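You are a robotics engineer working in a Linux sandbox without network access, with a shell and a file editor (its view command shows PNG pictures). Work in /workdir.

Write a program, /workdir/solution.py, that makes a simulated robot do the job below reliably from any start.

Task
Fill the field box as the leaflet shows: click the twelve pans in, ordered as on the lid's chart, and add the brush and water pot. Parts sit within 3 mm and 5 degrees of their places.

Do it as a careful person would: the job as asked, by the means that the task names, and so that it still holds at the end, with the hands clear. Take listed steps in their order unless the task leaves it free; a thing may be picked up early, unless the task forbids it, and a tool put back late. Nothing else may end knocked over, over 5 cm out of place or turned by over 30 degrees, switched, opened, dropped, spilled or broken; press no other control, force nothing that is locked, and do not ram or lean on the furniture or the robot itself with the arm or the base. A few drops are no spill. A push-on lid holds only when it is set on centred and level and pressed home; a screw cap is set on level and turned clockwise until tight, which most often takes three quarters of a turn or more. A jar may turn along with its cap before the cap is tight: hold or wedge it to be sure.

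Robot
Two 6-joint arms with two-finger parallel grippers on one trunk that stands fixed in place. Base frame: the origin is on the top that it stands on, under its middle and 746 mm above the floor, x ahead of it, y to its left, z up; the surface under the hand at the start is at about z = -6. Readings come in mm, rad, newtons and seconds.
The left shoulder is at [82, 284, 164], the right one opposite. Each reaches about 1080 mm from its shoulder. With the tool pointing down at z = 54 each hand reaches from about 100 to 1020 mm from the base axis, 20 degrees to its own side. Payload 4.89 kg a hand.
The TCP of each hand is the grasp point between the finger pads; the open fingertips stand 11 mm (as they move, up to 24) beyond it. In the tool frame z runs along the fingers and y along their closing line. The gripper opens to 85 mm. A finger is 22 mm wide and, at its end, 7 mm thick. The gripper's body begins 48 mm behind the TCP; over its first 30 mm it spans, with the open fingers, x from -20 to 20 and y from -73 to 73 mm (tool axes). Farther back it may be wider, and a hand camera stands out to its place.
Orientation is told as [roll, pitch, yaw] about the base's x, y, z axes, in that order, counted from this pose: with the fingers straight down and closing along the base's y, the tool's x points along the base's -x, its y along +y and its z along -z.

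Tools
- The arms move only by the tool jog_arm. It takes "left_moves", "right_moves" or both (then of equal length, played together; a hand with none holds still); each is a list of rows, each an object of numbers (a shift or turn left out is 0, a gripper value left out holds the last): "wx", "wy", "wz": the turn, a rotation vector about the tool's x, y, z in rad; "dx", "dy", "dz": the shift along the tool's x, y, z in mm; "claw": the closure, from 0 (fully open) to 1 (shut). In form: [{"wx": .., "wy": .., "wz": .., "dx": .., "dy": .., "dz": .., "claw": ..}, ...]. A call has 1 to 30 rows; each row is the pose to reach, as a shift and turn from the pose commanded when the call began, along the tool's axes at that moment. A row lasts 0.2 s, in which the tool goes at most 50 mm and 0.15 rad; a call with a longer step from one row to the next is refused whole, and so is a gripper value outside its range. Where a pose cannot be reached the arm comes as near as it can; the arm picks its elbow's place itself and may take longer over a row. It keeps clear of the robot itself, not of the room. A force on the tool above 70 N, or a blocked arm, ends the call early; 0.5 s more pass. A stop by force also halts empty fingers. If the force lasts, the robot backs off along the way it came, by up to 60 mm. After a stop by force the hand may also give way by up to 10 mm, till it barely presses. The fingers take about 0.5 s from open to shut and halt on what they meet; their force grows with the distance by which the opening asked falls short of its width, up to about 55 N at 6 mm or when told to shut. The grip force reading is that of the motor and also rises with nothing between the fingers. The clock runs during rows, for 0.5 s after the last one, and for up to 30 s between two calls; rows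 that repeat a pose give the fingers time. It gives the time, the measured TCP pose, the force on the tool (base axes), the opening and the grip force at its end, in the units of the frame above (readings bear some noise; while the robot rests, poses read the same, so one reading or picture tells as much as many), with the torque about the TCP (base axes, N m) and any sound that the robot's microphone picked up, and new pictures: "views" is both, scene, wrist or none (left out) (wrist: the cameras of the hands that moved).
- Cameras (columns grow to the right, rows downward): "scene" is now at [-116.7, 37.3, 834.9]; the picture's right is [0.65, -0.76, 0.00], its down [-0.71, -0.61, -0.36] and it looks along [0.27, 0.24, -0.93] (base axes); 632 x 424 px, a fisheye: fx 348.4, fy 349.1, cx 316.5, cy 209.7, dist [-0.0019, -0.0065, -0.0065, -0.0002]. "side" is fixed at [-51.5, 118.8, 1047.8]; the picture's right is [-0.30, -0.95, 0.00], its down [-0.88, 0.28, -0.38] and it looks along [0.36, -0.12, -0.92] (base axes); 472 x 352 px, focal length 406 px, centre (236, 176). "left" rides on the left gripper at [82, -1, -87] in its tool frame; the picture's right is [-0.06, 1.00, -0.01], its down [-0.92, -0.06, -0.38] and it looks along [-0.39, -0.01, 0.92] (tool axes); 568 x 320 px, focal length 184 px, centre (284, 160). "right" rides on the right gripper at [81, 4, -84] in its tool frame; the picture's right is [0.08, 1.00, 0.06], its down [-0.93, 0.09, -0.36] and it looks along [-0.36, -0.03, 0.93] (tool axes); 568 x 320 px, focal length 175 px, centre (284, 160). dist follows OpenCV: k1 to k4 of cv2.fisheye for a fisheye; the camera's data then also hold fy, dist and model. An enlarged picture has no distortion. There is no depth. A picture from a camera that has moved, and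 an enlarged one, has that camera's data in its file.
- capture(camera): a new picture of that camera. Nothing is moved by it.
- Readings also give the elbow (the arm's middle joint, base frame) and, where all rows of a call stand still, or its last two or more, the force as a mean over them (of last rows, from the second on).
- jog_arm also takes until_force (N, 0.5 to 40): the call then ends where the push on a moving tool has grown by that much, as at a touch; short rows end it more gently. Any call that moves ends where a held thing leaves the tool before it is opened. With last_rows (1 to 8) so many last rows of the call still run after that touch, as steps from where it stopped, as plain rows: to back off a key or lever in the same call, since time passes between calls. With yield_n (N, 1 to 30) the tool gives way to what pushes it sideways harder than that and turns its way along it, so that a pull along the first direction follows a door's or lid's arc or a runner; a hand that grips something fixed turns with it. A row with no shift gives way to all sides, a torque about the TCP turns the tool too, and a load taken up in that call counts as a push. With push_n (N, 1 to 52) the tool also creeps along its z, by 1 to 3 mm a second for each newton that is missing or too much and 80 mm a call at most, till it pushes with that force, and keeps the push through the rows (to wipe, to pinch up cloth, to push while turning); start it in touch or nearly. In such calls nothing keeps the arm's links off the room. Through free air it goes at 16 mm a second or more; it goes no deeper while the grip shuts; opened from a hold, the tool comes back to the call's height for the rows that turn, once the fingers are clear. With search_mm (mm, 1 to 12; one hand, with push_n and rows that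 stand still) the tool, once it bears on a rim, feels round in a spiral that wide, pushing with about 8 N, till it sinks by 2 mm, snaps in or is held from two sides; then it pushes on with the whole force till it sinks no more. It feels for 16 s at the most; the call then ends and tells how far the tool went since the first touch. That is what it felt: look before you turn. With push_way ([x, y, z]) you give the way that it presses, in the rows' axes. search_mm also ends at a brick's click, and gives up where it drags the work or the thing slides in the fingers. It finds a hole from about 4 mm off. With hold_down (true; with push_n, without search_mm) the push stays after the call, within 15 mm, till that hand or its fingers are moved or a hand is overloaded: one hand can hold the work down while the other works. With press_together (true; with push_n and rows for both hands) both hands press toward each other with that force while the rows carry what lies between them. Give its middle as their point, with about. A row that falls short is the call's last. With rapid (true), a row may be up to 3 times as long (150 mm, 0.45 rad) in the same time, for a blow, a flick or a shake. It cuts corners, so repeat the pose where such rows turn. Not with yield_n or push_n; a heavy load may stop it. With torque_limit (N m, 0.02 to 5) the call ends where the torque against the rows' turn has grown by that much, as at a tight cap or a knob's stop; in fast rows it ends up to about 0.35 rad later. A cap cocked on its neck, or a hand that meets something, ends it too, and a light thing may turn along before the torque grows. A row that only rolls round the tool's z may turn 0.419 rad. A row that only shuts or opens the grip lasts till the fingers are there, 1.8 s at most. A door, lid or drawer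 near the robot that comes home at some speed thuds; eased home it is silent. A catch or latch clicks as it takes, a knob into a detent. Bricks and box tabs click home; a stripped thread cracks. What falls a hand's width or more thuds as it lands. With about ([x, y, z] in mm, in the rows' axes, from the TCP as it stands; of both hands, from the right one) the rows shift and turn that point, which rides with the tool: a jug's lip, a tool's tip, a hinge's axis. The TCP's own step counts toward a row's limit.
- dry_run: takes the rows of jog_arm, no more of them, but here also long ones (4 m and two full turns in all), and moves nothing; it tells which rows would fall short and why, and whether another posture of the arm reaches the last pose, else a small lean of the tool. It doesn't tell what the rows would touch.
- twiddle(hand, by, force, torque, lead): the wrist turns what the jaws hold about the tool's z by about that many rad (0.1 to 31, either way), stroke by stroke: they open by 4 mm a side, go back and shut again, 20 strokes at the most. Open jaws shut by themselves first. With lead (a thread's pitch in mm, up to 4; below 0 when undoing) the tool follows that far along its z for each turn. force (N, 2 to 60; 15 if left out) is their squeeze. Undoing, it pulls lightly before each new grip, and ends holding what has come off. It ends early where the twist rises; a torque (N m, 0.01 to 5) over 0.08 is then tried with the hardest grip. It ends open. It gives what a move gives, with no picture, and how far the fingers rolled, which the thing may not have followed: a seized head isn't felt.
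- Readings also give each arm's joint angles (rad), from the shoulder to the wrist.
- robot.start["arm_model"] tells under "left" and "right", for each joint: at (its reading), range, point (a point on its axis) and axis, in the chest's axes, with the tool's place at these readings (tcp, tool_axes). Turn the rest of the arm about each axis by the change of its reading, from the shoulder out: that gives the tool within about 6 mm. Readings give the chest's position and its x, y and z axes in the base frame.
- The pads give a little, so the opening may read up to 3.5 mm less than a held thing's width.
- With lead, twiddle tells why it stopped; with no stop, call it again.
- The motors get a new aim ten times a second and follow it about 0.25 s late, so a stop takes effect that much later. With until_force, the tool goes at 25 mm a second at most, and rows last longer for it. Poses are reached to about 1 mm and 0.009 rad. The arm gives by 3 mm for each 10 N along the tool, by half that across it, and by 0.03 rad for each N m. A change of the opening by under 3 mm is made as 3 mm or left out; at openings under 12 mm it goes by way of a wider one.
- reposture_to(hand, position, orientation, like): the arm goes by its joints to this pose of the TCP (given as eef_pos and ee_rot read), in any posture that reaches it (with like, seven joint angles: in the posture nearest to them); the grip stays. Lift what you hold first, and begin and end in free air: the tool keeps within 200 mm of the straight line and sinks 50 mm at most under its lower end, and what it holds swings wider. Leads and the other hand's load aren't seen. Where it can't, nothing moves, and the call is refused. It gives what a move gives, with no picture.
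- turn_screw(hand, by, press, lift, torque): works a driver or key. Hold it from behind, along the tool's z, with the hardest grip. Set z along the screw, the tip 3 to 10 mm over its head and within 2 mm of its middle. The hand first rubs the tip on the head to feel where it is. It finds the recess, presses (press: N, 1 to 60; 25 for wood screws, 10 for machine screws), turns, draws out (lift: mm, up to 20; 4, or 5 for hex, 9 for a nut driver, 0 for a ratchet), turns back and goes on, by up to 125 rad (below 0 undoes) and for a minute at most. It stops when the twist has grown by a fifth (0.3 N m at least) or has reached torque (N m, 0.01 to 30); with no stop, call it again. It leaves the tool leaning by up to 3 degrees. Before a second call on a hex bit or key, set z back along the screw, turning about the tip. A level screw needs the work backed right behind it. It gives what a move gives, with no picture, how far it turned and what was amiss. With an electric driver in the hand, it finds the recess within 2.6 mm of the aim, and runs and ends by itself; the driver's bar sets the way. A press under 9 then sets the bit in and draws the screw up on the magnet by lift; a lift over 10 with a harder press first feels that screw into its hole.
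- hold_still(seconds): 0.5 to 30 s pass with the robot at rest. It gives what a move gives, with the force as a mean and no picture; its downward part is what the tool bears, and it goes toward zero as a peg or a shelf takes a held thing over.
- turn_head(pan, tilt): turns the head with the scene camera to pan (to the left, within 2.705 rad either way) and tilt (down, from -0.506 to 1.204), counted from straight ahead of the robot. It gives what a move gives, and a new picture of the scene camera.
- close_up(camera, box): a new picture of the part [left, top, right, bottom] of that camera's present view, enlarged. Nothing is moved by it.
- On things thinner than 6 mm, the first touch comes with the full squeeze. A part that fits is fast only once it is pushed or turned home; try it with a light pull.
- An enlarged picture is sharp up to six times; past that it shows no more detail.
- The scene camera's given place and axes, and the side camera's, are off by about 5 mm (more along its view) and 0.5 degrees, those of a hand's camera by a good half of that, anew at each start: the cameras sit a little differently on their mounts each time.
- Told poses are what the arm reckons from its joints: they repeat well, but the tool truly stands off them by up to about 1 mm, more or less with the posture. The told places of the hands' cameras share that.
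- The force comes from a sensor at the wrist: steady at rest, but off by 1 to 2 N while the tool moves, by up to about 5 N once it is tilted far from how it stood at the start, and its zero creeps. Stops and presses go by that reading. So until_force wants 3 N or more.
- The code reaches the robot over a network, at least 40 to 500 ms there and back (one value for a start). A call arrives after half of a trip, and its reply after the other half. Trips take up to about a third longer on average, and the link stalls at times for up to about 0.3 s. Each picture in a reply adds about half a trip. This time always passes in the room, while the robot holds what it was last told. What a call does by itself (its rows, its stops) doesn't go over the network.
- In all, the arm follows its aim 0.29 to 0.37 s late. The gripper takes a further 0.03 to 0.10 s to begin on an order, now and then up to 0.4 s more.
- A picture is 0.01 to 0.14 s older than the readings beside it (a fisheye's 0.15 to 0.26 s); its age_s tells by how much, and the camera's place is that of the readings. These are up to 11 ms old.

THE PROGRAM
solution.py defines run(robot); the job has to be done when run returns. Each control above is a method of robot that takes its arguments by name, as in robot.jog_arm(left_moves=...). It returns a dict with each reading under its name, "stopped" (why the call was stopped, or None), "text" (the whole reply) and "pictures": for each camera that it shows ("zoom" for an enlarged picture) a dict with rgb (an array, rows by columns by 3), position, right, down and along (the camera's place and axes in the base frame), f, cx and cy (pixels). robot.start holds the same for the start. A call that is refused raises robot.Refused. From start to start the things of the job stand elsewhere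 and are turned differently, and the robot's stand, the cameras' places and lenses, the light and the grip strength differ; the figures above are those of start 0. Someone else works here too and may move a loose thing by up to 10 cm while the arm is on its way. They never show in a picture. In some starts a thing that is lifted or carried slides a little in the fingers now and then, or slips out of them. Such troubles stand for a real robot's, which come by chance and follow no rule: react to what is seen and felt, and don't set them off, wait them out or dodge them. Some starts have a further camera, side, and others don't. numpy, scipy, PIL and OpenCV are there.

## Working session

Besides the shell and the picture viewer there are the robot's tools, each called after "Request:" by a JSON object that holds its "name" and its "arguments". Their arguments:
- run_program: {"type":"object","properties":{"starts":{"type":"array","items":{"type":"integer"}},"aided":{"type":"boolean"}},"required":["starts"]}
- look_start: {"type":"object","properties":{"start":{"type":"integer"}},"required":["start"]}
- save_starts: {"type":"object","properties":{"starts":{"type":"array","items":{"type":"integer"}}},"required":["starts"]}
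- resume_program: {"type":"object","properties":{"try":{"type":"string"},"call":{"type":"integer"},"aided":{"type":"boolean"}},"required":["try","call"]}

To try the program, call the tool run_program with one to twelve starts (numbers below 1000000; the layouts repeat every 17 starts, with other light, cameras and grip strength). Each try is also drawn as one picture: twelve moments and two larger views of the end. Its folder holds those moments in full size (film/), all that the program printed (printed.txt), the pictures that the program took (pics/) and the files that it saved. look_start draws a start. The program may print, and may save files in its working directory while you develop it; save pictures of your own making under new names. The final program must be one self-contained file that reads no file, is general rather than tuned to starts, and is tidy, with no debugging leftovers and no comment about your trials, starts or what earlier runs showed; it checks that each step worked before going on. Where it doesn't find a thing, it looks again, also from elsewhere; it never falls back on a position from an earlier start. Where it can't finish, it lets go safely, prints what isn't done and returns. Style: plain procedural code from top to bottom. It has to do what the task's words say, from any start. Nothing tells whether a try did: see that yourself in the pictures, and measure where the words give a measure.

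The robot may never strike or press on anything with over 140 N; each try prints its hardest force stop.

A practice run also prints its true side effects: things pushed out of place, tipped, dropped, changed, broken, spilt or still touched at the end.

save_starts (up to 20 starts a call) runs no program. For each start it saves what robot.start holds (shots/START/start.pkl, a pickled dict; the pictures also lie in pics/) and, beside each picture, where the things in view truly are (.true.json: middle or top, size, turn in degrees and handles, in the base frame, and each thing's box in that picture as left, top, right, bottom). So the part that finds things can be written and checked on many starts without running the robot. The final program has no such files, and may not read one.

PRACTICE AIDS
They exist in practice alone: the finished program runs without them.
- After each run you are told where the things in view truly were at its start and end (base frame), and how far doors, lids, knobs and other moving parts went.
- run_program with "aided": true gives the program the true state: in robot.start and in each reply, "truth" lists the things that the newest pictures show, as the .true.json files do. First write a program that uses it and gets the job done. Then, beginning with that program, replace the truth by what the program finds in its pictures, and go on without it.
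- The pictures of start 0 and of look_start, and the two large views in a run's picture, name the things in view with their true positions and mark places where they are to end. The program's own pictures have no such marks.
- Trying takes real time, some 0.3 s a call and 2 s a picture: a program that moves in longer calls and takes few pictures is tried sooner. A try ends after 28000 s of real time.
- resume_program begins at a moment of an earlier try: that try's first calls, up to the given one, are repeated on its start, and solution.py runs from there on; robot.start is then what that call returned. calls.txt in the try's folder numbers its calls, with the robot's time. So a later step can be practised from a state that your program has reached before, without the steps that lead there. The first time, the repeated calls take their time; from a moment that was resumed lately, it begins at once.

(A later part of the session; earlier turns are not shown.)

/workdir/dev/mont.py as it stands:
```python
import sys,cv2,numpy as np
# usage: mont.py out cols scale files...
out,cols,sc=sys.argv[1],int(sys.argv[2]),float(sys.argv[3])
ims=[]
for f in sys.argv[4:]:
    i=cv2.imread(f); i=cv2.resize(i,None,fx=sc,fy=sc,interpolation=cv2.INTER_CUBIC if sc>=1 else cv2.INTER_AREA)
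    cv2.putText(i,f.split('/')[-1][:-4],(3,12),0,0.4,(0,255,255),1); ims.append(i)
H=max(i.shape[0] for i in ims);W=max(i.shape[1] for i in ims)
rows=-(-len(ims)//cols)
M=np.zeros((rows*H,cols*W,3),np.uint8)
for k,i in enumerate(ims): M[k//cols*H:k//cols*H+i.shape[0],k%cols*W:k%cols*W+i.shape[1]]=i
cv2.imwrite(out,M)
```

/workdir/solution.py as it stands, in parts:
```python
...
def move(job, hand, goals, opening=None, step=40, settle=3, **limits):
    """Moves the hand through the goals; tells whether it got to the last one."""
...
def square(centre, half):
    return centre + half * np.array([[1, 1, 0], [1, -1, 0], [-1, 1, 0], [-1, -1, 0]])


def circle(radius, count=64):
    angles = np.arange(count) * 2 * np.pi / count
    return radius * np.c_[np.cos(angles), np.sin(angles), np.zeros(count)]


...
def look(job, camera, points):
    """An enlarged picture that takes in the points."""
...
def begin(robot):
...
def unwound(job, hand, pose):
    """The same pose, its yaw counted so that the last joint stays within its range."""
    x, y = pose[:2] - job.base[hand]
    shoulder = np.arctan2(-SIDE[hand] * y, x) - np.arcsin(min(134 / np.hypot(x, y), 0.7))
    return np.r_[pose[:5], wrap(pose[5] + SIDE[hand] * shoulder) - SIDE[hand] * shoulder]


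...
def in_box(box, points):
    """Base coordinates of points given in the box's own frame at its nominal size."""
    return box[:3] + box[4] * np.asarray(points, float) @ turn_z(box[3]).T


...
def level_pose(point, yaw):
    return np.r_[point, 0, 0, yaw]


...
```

Request:
{"name": "run_program", "arguments": {"starts": [0], "aided": true}}

```text
start 0: the program ran to its end; ended at 198 s after 79 calls; force stops 0; side effects: none; picture: runs/012_start0/film.png
truly, at the start (base frame, mm): field box middle [291.0, 66.0, 4.0], turned -100.0 degrees; travel brush middle [305.0, 467.0, 0.0], turned 172.0 degrees; steel water pot middle [436.0, -62.0, 10.0], turned -48.0 degrees; primrose paint pan middle [188.0, -319.0, -1.0], turned -76.0 degrees; marigold paint pan middle [391.0, -202.0, 6.0], turned 177.0 degrees; vermilion paint pan middle [417.0, 361.0, 5.0], turned 164.0 degrees; magenta paint pan middle [323.0, 309.0, 5.0], turned 50.0 degrees; violet paint pan middle [129.0, 206.0, -1.0], turned -83.0 degrees; cobalt paint pan middle [311.0, -204.0, 6.0], turned 119.0 degrees; turquoise paint pan middle [387.0, -127.0, 6.0], turned 169.0 degrees; leaf green paint pan middle [413.0, 266.0, 5.0], turned -41.0 degrees; buff paint pan middle [134.0, 117.0, -1.0], turned -39.0 degrees; sepia paint pan middle [418.0, 480.0, -1.0], turned 144.0 degrees; slate paint pan middle [311.0, -149.0, 6.0], turned -16.0 degrees; lamp black paint pan middle [166.0, 252.0, -1.0], turned 76.0 degrees; field box leaflet middle [621.0, 74.0, 127.0], turned -102.0 degrees
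truly, at the end (base frame, mm): field box middle [291.0, 66.0, 4.0], turned -100.0 degrees; travel brush middle [295.0, 89.0, 11.0], turned -100.0 degrees; steel water pot middle [277.0, -16.0, 15.0], turned -148.0 degrees; primrose paint pan middle [188.0, -319.0, -1.0], turned -76.0 degrees; marigold paint pan middle [391.0, -202.0, 6.0], turned 177.0 degrees; vermilion paint pan middle [417.0, 361.0, 5.0], turned 164.0 degrees; magenta paint pan middle [323.0, 309.0, 5.0], turned 50.0 degrees; violet paint pan middle [129.0, 206.0, -1.0], turned -83.0 degrees; cobalt paint pan middle [311.0, -204.0, 6.0], turned 119.0 degrees; turquoise paint pan middle [387.0, -127.0, 6.0], turned 169.0 degrees; leaf green paint pan middle [413.0, 266.0, 5.0], turned -41.0 degrees; buff paint pan middle [134.0, 117.0, -1.0], turned -39.0 degrees; sepia paint pan middle [418.0, 480.0, -1.0], turned 144.0 degrees; slate paint pan middle [311.0, -149.0, 6.0], turned -16.0 degrees; lamp black paint pan middle [166.0, 252.0, -1.0], turned 76.0 degrees; field box lid middle [413.0, 69.0, -2.0], turned to 180.0 degrees (shut 0.0, open 180.0)
truly, parts that move: field box lid turns from 0 (shut) to 180 (open) degrees: 180 at the start, 180 to 180 on the way, 180 at the end
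[ 2.95452e+02  8.92990e+01 -3.11900e+00 -1.74900e+00  9.36000e-01
  1.71900e+00 -3.72000e-01 -3.35000e-01  3.00000e-03 -1.00000e-03
 -0.00000e+00] 40
TOUCH -12 0 2.05 [0.6, 0.0, 0.9]
TOUCH 23.7 0 10.15 [0.5, -0.6, -0.5]
TOUCH 114.7 0 -0.21 [0.7, 0.0, 1.4]
brush {'name': 'travel brush', 'centre': [305.0, 467.0, 0.0], 'size': [143.0, 11.0, 11.0], 'yaw': 172.0, 'tilt': 0, 'foot_top_z': [-6.0, 5.0]}
width 10.8
  bottom 7.7 [0.2, 0.7, 1.2] 10.8 stopped in row 11 (left hand): the force on the tool changed by as much as was asked; the commanded pose now lies on the row's line, as far along as the tool got
  bottom 7.6 [-0.9, 0.2, 5.2] 10.8 None
  bottom 7.6 [-2.8, 2.4, 13.4] 10.8 None
  bottom 7.5 [-3.4, 3.0, 17.2] 10.8 None
  bottom 7.5 [-4.9, 4.4, 23.0] 10.8 None
  bottom 7.4 [-6.2, 5.2, 29.4] 10.8 None
open 14.8 [0.3, 0.6, 0.4]
{'name': 'travel brush', 'centre': [295.0, 89.0, 11.0], 'size': [143.0, 11.0, 11.0], 'yaw': -100.0, 'tilt': 0, 'foot_top_z': [6.0, 17.0]} {'name': 'field box', 'centre': [291.0, 67.0, 4.0], 'size': [213.0, 118.0, 19.0], 'yaw': -100.0, 'tilt': 0, 'foot_top_z': [-6.0, 13.0]} [295.45212383  89.29916787  -1.20371253  -1.74935663   0.9359485 ]
pot {'name': 'steel water pot', 'centre': [436.0, -62.0, 10.0], 'size': [39.0, 39.0, 32.0], 'yaw': -48.0, 'tilt': 0, 'foot_top_z': [-6.0, 26.0]}
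width 39.2
  bottom 0.3 [0.7, 0.0, 1.1] 39.2 stopped in row 16 (left hand): the force on the tool changed by as much as was asked; the commanded pose now lies on the row's line, as far along as the tool got
  bottom 0.2 [0.4, 1.8, 6.1] 39.2 None
  bottom 0.1 [-0.7, 1.8, 10.4] 39.2 None
  bottom -0.5 [-2.9, 3.3, 16.7] 39.2 None
  bottom -0.5 [-3.4, 5.1, 20.2] 39.2 None
  bottom -0.5 [-3.3, 2.8, 24.2] 39.2 None
  bottom -0.5 [-4.7, 3.6, 29.7] 39.2 None
open 43.2 [0.5, 0.0, 0.8]
{'name': 'steel water pot', 'centre': [277.0, -16.0, 15.0], 'size': [39.0, 39.0, 32.0], 'yaw': -148.0, 'tilt': 0, 'foot_top_z': [-1.0, 31.0]} {'name': 'field box', 'centre': [291.0, 66.0, 4.0], 'size': [213.0, 118.0, 19.0], 'yaw': -100.0, 'tilt': 0, 'foot_top_z': [-6.0, 13.0]} [295.45212383  89.29916787  -1.20371253  -1.74935663   0.9359485 ]
```

```bash
cd /workdir && python3 dev/mont.py dev/a.png 2 1.2 $(ls runs/012_start0/pics/*zoom*.png | tail -8 | sed -n '1p;2p;3p;6p;7p;8p')
```

```text
(no output)
```

View /workdir/dev/a.png

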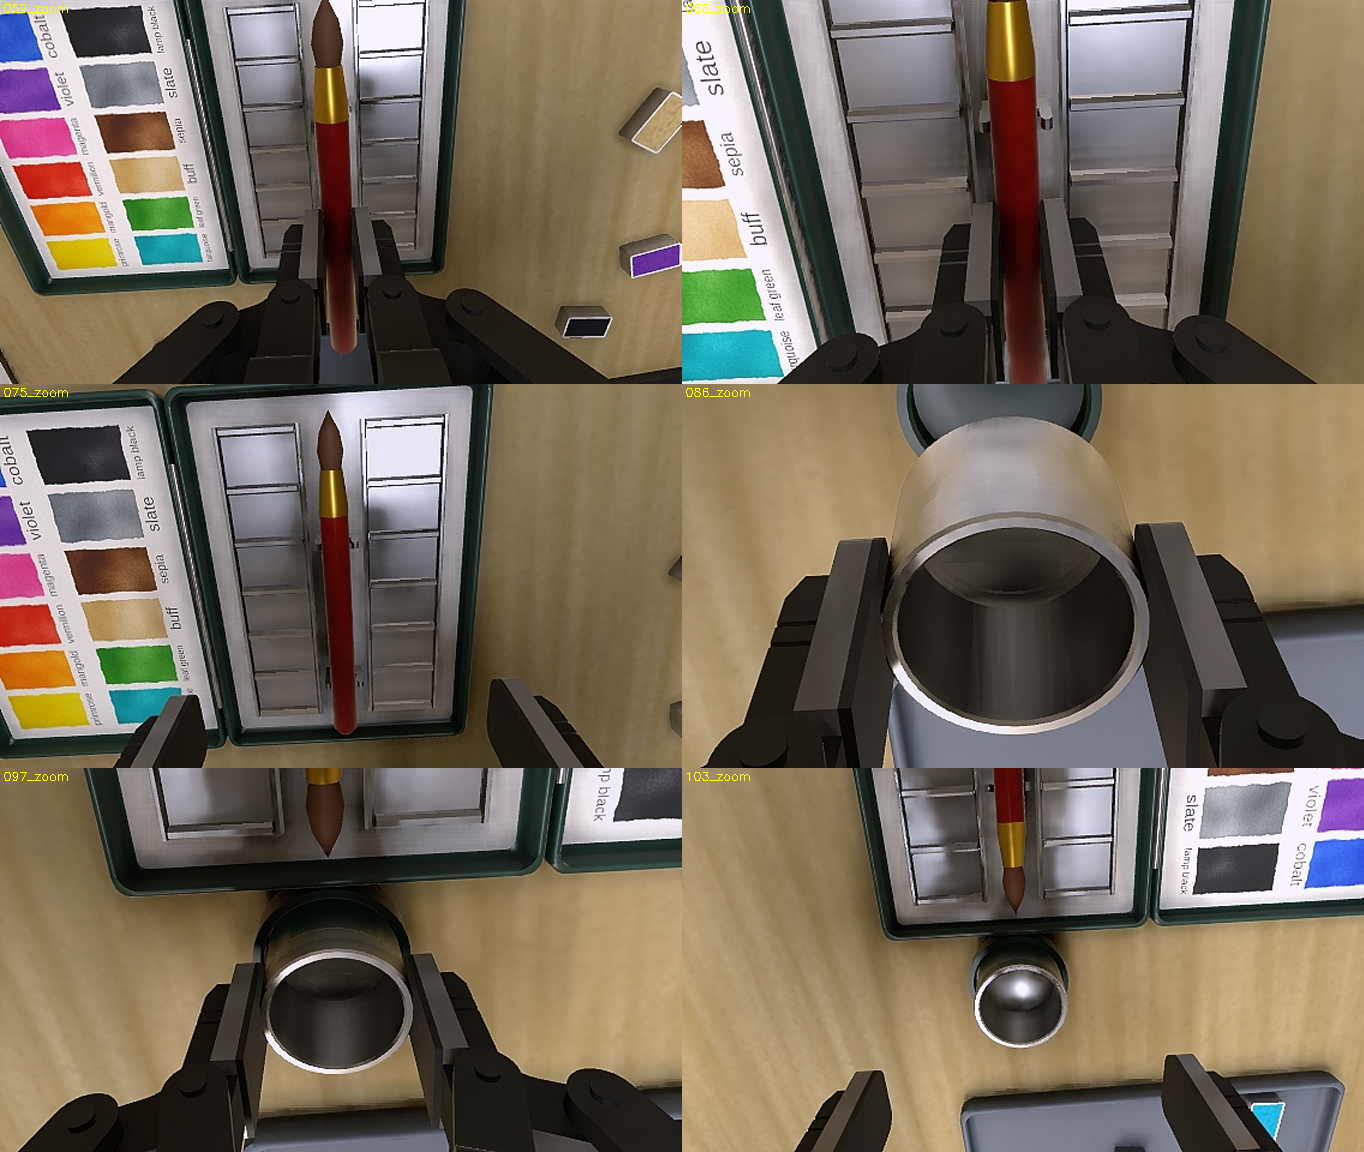

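```bash
cd /workdir && ls runs/008_start0/pics/*zoom*.png | tr '\n' ' '; python3 - <<'E'
import cv2,glob,numpy as np
f=sorted(glob.glob('runs/008_start0/pics/*zoom*.png'))
ims=[cv2.resize(cv2.imread(x),None,fx=1.1,fy=1.1,interpolation=cv2.INTER_CUBIC) for x in f[3:8]]
i=cv2.imread('runs/012_start0/pics/068_zoom.png')[60:140,206:348]
ims.append(cv2.resize(i,ims[0].shape[1::-1],interpolation=cv2.INTER_CUBIC))
cv2.imwrite('dev/a.png',np.vstack([np.hstack(ims[k:k+2]) for k in(0,2,4)]))
E
```

```text
runs/008_start0/pics/005_zoom.png runs/008_start0/pics/008_zoom.png runs/008_start0/pics/010_zoom.png runs/008_start0/pics/033_zoom.png runs/008_start0/pics/036_zoom.png runs/008_start0/pics/038_zoom.png runs/008_start0/pics/041_zoom.png runs/008_start0/pics/043_zoom.png runs/008_start0/pics/046_zoom.png runs/008_start0/pics/048_zoom.png runs/008_start0/pics/052_zoom.png runs/008_start0/pics/055_zoom.png runs/008_start0/pics/058_zoom.png runs/008_start0/pics/059_zoom.png runs/008_start0/pics/060_zoom.png runs/008_start0/pics/061_zoom.png 
```

View /workdir/dev/a.png

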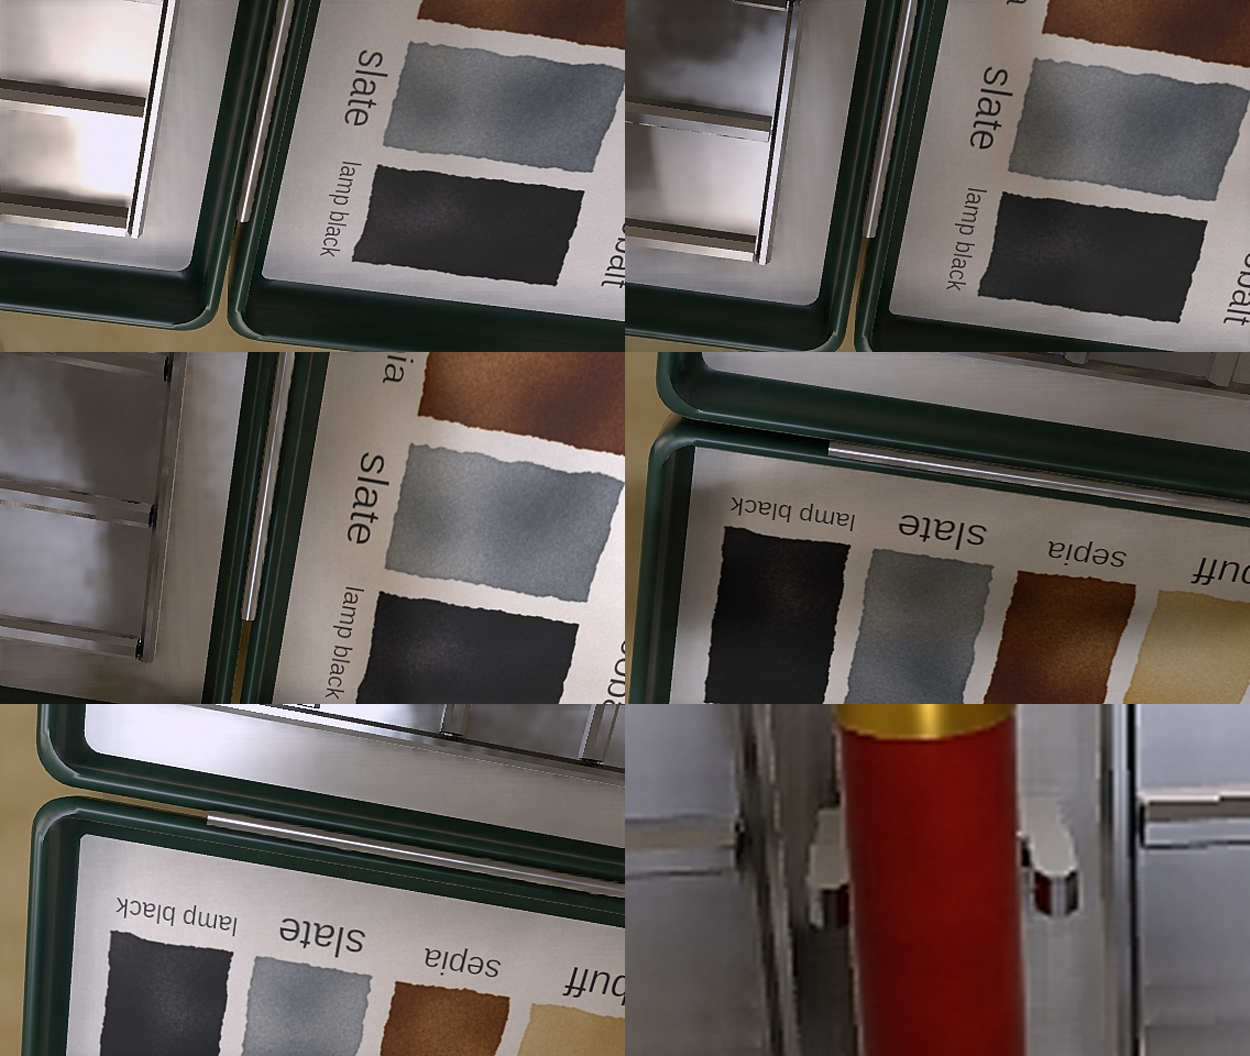

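```bash
cd /workdir/dev && cat > e4.py <<'E'

def run(robot):
    job=begin(robot); h='left'; b=np.array([295.45,89.3,-1.2,-1.749,0.936])
    def mv(*goals,**k): return move(job,h,[unwound(job,h,np.array(g,float)) for g in goals],**k)
    mv(level_pose(in_box(b,[0,0,100]),b[3]+np.pi),opening=85)
    mv(np.r_[in_box(b,[20,0,60]),0,-0.5,b[3]+np.pi]); look(job,h,in_box(b,[23.7,0,8]+circle(14)))
    mv(np.r_[in_box(b,[25,0,60]),0,-0.5,b[3]+2.2]); look(job,h,in_box(b,[23.7,0,8]+circle(14)))
    mv(level_pose(in_box(b,[0,0,100]),0),[520,-40,190,0,-0.6,-0.2]); look(job,h,square(np.array([600,-80,140]),70))
E
cat src/*.py e4.py > ../solution.py; grep -n . ../runs/012_start0/calls.txt | sed -n '36,42p' | cut -c1-100
```

```text
36:36 106.7 s close_up
37:37 109.2 s jog_arm
38:38 109.8 s close_up
39:39 114.8 s jog_arm
40:40 117.1 s jog_arm
41:41 119.3 s jog_arm
42:42 123.5 s jog_arm
```

Request:
{"name": "resume_program", "arguments": {"try": "012_start0", "call": 34}}

```text
start 0: the program ran to its end; ended at 124 s after 10 calls; force stops 0; side effects: none; picture: runs/013_start0/film.png
truly, at the start (base frame, mm): field box middle [291.0, 66.0, 4.0], turned -100.0 degrees; travel brush middle [305.0, 467.0, 0.0], turned 172.0 degrees; steel water pot middle [436.0, -62.0, 10.0], turned -48.0 degrees; primrose paint pan middle [188.0, -319.0, -1.0], turned -76.0 degrees; marigold paint pan middle [391.0, -202.0, 6.0], turned 177.0 degrees; vermilion paint pan middle [417.0, 361.0, 5.0], turned 164.0 degrees; magenta paint pan middle [323.0, 309.0, 5.0], turned 50.0 degrees; violet paint pan middle [129.0, 206.0, -1.0], turned -83.0 degrees; cobalt paint pan middle [311.0, -204.0, 6.0], turned 119.0 degrees; turquoise paint pan middle [387.0, -127.0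, 6.0], turned 169.0 degrees; leaf green paint pan middle [413.0, 266.0, 5.0], turned -41.0 degrees; buff paint pan middle [134.0, 117.0, -1.0], turned -39.0 degrees; sepia paint pan middle [418.0, 480.0, -1.0], turned 144.0 degrees; slate paint pan middle [311.0, -149.0, 6.0], turned -16.0 degrees; lamp black paint pan middle [166.0, 252.0, -1.0], turned 76.0 degrees; field box leaflet middle [621.0, 74.0, 127.0], turned -102.0 degrees
truly, at the end (base frame, mm): field box middle [290.0, 67.0, 4.0], turned -100.0 degrees; travel brush middle [305.0, 467.0, 0.0], turned 172.0 degrees; steel water pot middle [436.0, -62.0, 10.0], turned -48.0 degrees; primrose paint pan middle [188.0, -319.0, -1.0], turned -76.0 degrees; marigold paint pan middle [391.0, -202.0, 6.0], turned 177.0 degrees; vermilion paint pan middle [417.0, 361.0, 5.0], turned 164.0 degrees; magenta paint pan middle [323.0, 309.0, 5.0], turned 50.0 degrees; violet paint pan middle [129.0, 206.0, -1.0], turned -83.0 degrees; cobalt paint pan middle [311.0, -204.0, 6.0], turned 119.0 degrees; turquoise paint pan middle [387.0, -127.0, 6.0], turned 169.0 degrees; leaf green paint pan middle [413.0, 266.0, 5.0], turned -41.0 degrees; buff paint pan middle [134.0, 117.0, -1.0], turned -39.0 degrees; sepia paint pan middle [418.0, 480.0, -1.0], turned 144.0 degrees; slate paint pan middle [311.0, -149.0, 6.0], turned -16.0 degrees; lamp black paint pan middle [166.0, 252.0, -1.0], turned 76.0 degrees; field box leaflet middle [621.0, 74.0, 127.0], turned -102.0 degrees
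truly, parts that move: field box lid turns from 0 (shut) to 180 (open) degrees: 180 at the start, 180 to 180 on the way, 180 at the end
```

Request:
{"name": "resume_program", "arguments": {"try": "012_start0", "call": 79}}

```text
start 0: the program ran to its end; ended at 220 s after 10 calls; force stops 0; side effects: none; picture: runs/014_start0/film.png
truly, at the start (base frame, mm): field box middle [291.0, 66.0, 4.0], turned -100.0 degrees; travel brush middle [305.0, 467.0, 0.0], turned 172.0 degrees; steel water pot middle [436.0, -62.0, 10.0], turned -48.0 degrees; primrose paint pan middle [188.0, -319.0, -1.0], turned -76.0 degrees; marigold paint pan middle [391.0, -202.0, 6.0], turned 177.0 degrees; vermilion paint pan middle [417.0, 361.0, 5.0], turned 164.0 degrees; magenta paint pan middle [323.0, 309.0, 5.0], turned 50.0 degrees; violet paint pan middle [129.0, 206.0, -1.0], turned -83.0 degrees; cobalt paint pan middle [311.0, -204.0, 6.0], turned 119.0 degrees; turquoise paint pan middle [387.0, -127.0, 6.0], turned 169.0 degrees; leaf green paint pan middle [413.0, 266.0, 5.0], turned -41.0 degrees; buff paint pan middle [134.0, 117.0, -1.0], turned -39.0 degrees; sepia paint pan middle [418.0, 480.0, -1.0], turned 144.0 degrees; slate paint pan middle [311.0, -149.0, 6.0], turned -16.0 degrees; lamp black paint pan middle [166.0, 252.0, -1.0], turned 76.0 degrees; field box leaflet middle [621.0, 74.0, 127.0], turned -102.0 degrees
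truly, at the end (base frame, mm): field box middle [291.0, 66.0, 4.0], turned -100.0 degrees; travel brush middle [295.0, 89.0, 11.0], turned -100.0 degrees; steel water pot middle [277.0, -16.0, 15.0], turned -148.0 degrees; primrose paint pan middle [188.0, -319.0, -1.0], turned -76.0 degrees; marigold paint pan middle [391.0, -202.0, 6.0], turned 177.0 degrees; vermilion paint pan middle [417.0, 361.0, 5.0], turned 164.0 degrees; magenta paint pan middle [323.0, 309.0, 5.0], turned 50.0 degrees; violet paint pan middle [129.0, 206.0, -1.0], turned -83.0 degrees; cobalt paint pan middle [311.0, -204.0, 6.0], turned 119.0 degrees; turquoise paint pan middle [387.0, -127.0, 6.0], turned 169.0 degrees; leaf green paint pan middle [413.0, 266.0, 5.0], turned -41.0 degrees; buff paint pan middle [134.0, 117.0, -1.0], turned -39.0 degrees; slate paint pan middle [311.0, -149.0, 6.0], turned -16.0 degrees; lamp black paint pan middle [166.0, 252.0, -1.0], turned 76.0 degrees; field box leaflet middle [621.0, 74.0, 127.0], turned -102.0 degrees; field box lid middle [413.0, 69.0, -2.0], turned to 180.0 degrees (shut 0.0, open 180.0)
truly, parts that move: field box lid turns from 0 (shut) to 180 (open) degrees: 180 at the start, 180 to 180 on the way, 180 at the end
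```

```bash
cd /workdir && python3 dev/mont.py dev/a.png 3 0.9 $(ls runs/013_start0/pics/*zoom*.png | tail -3) $(ls runs/014_start0/pics/*zoom*.png | tail -3)
```

```text
(no output)
```

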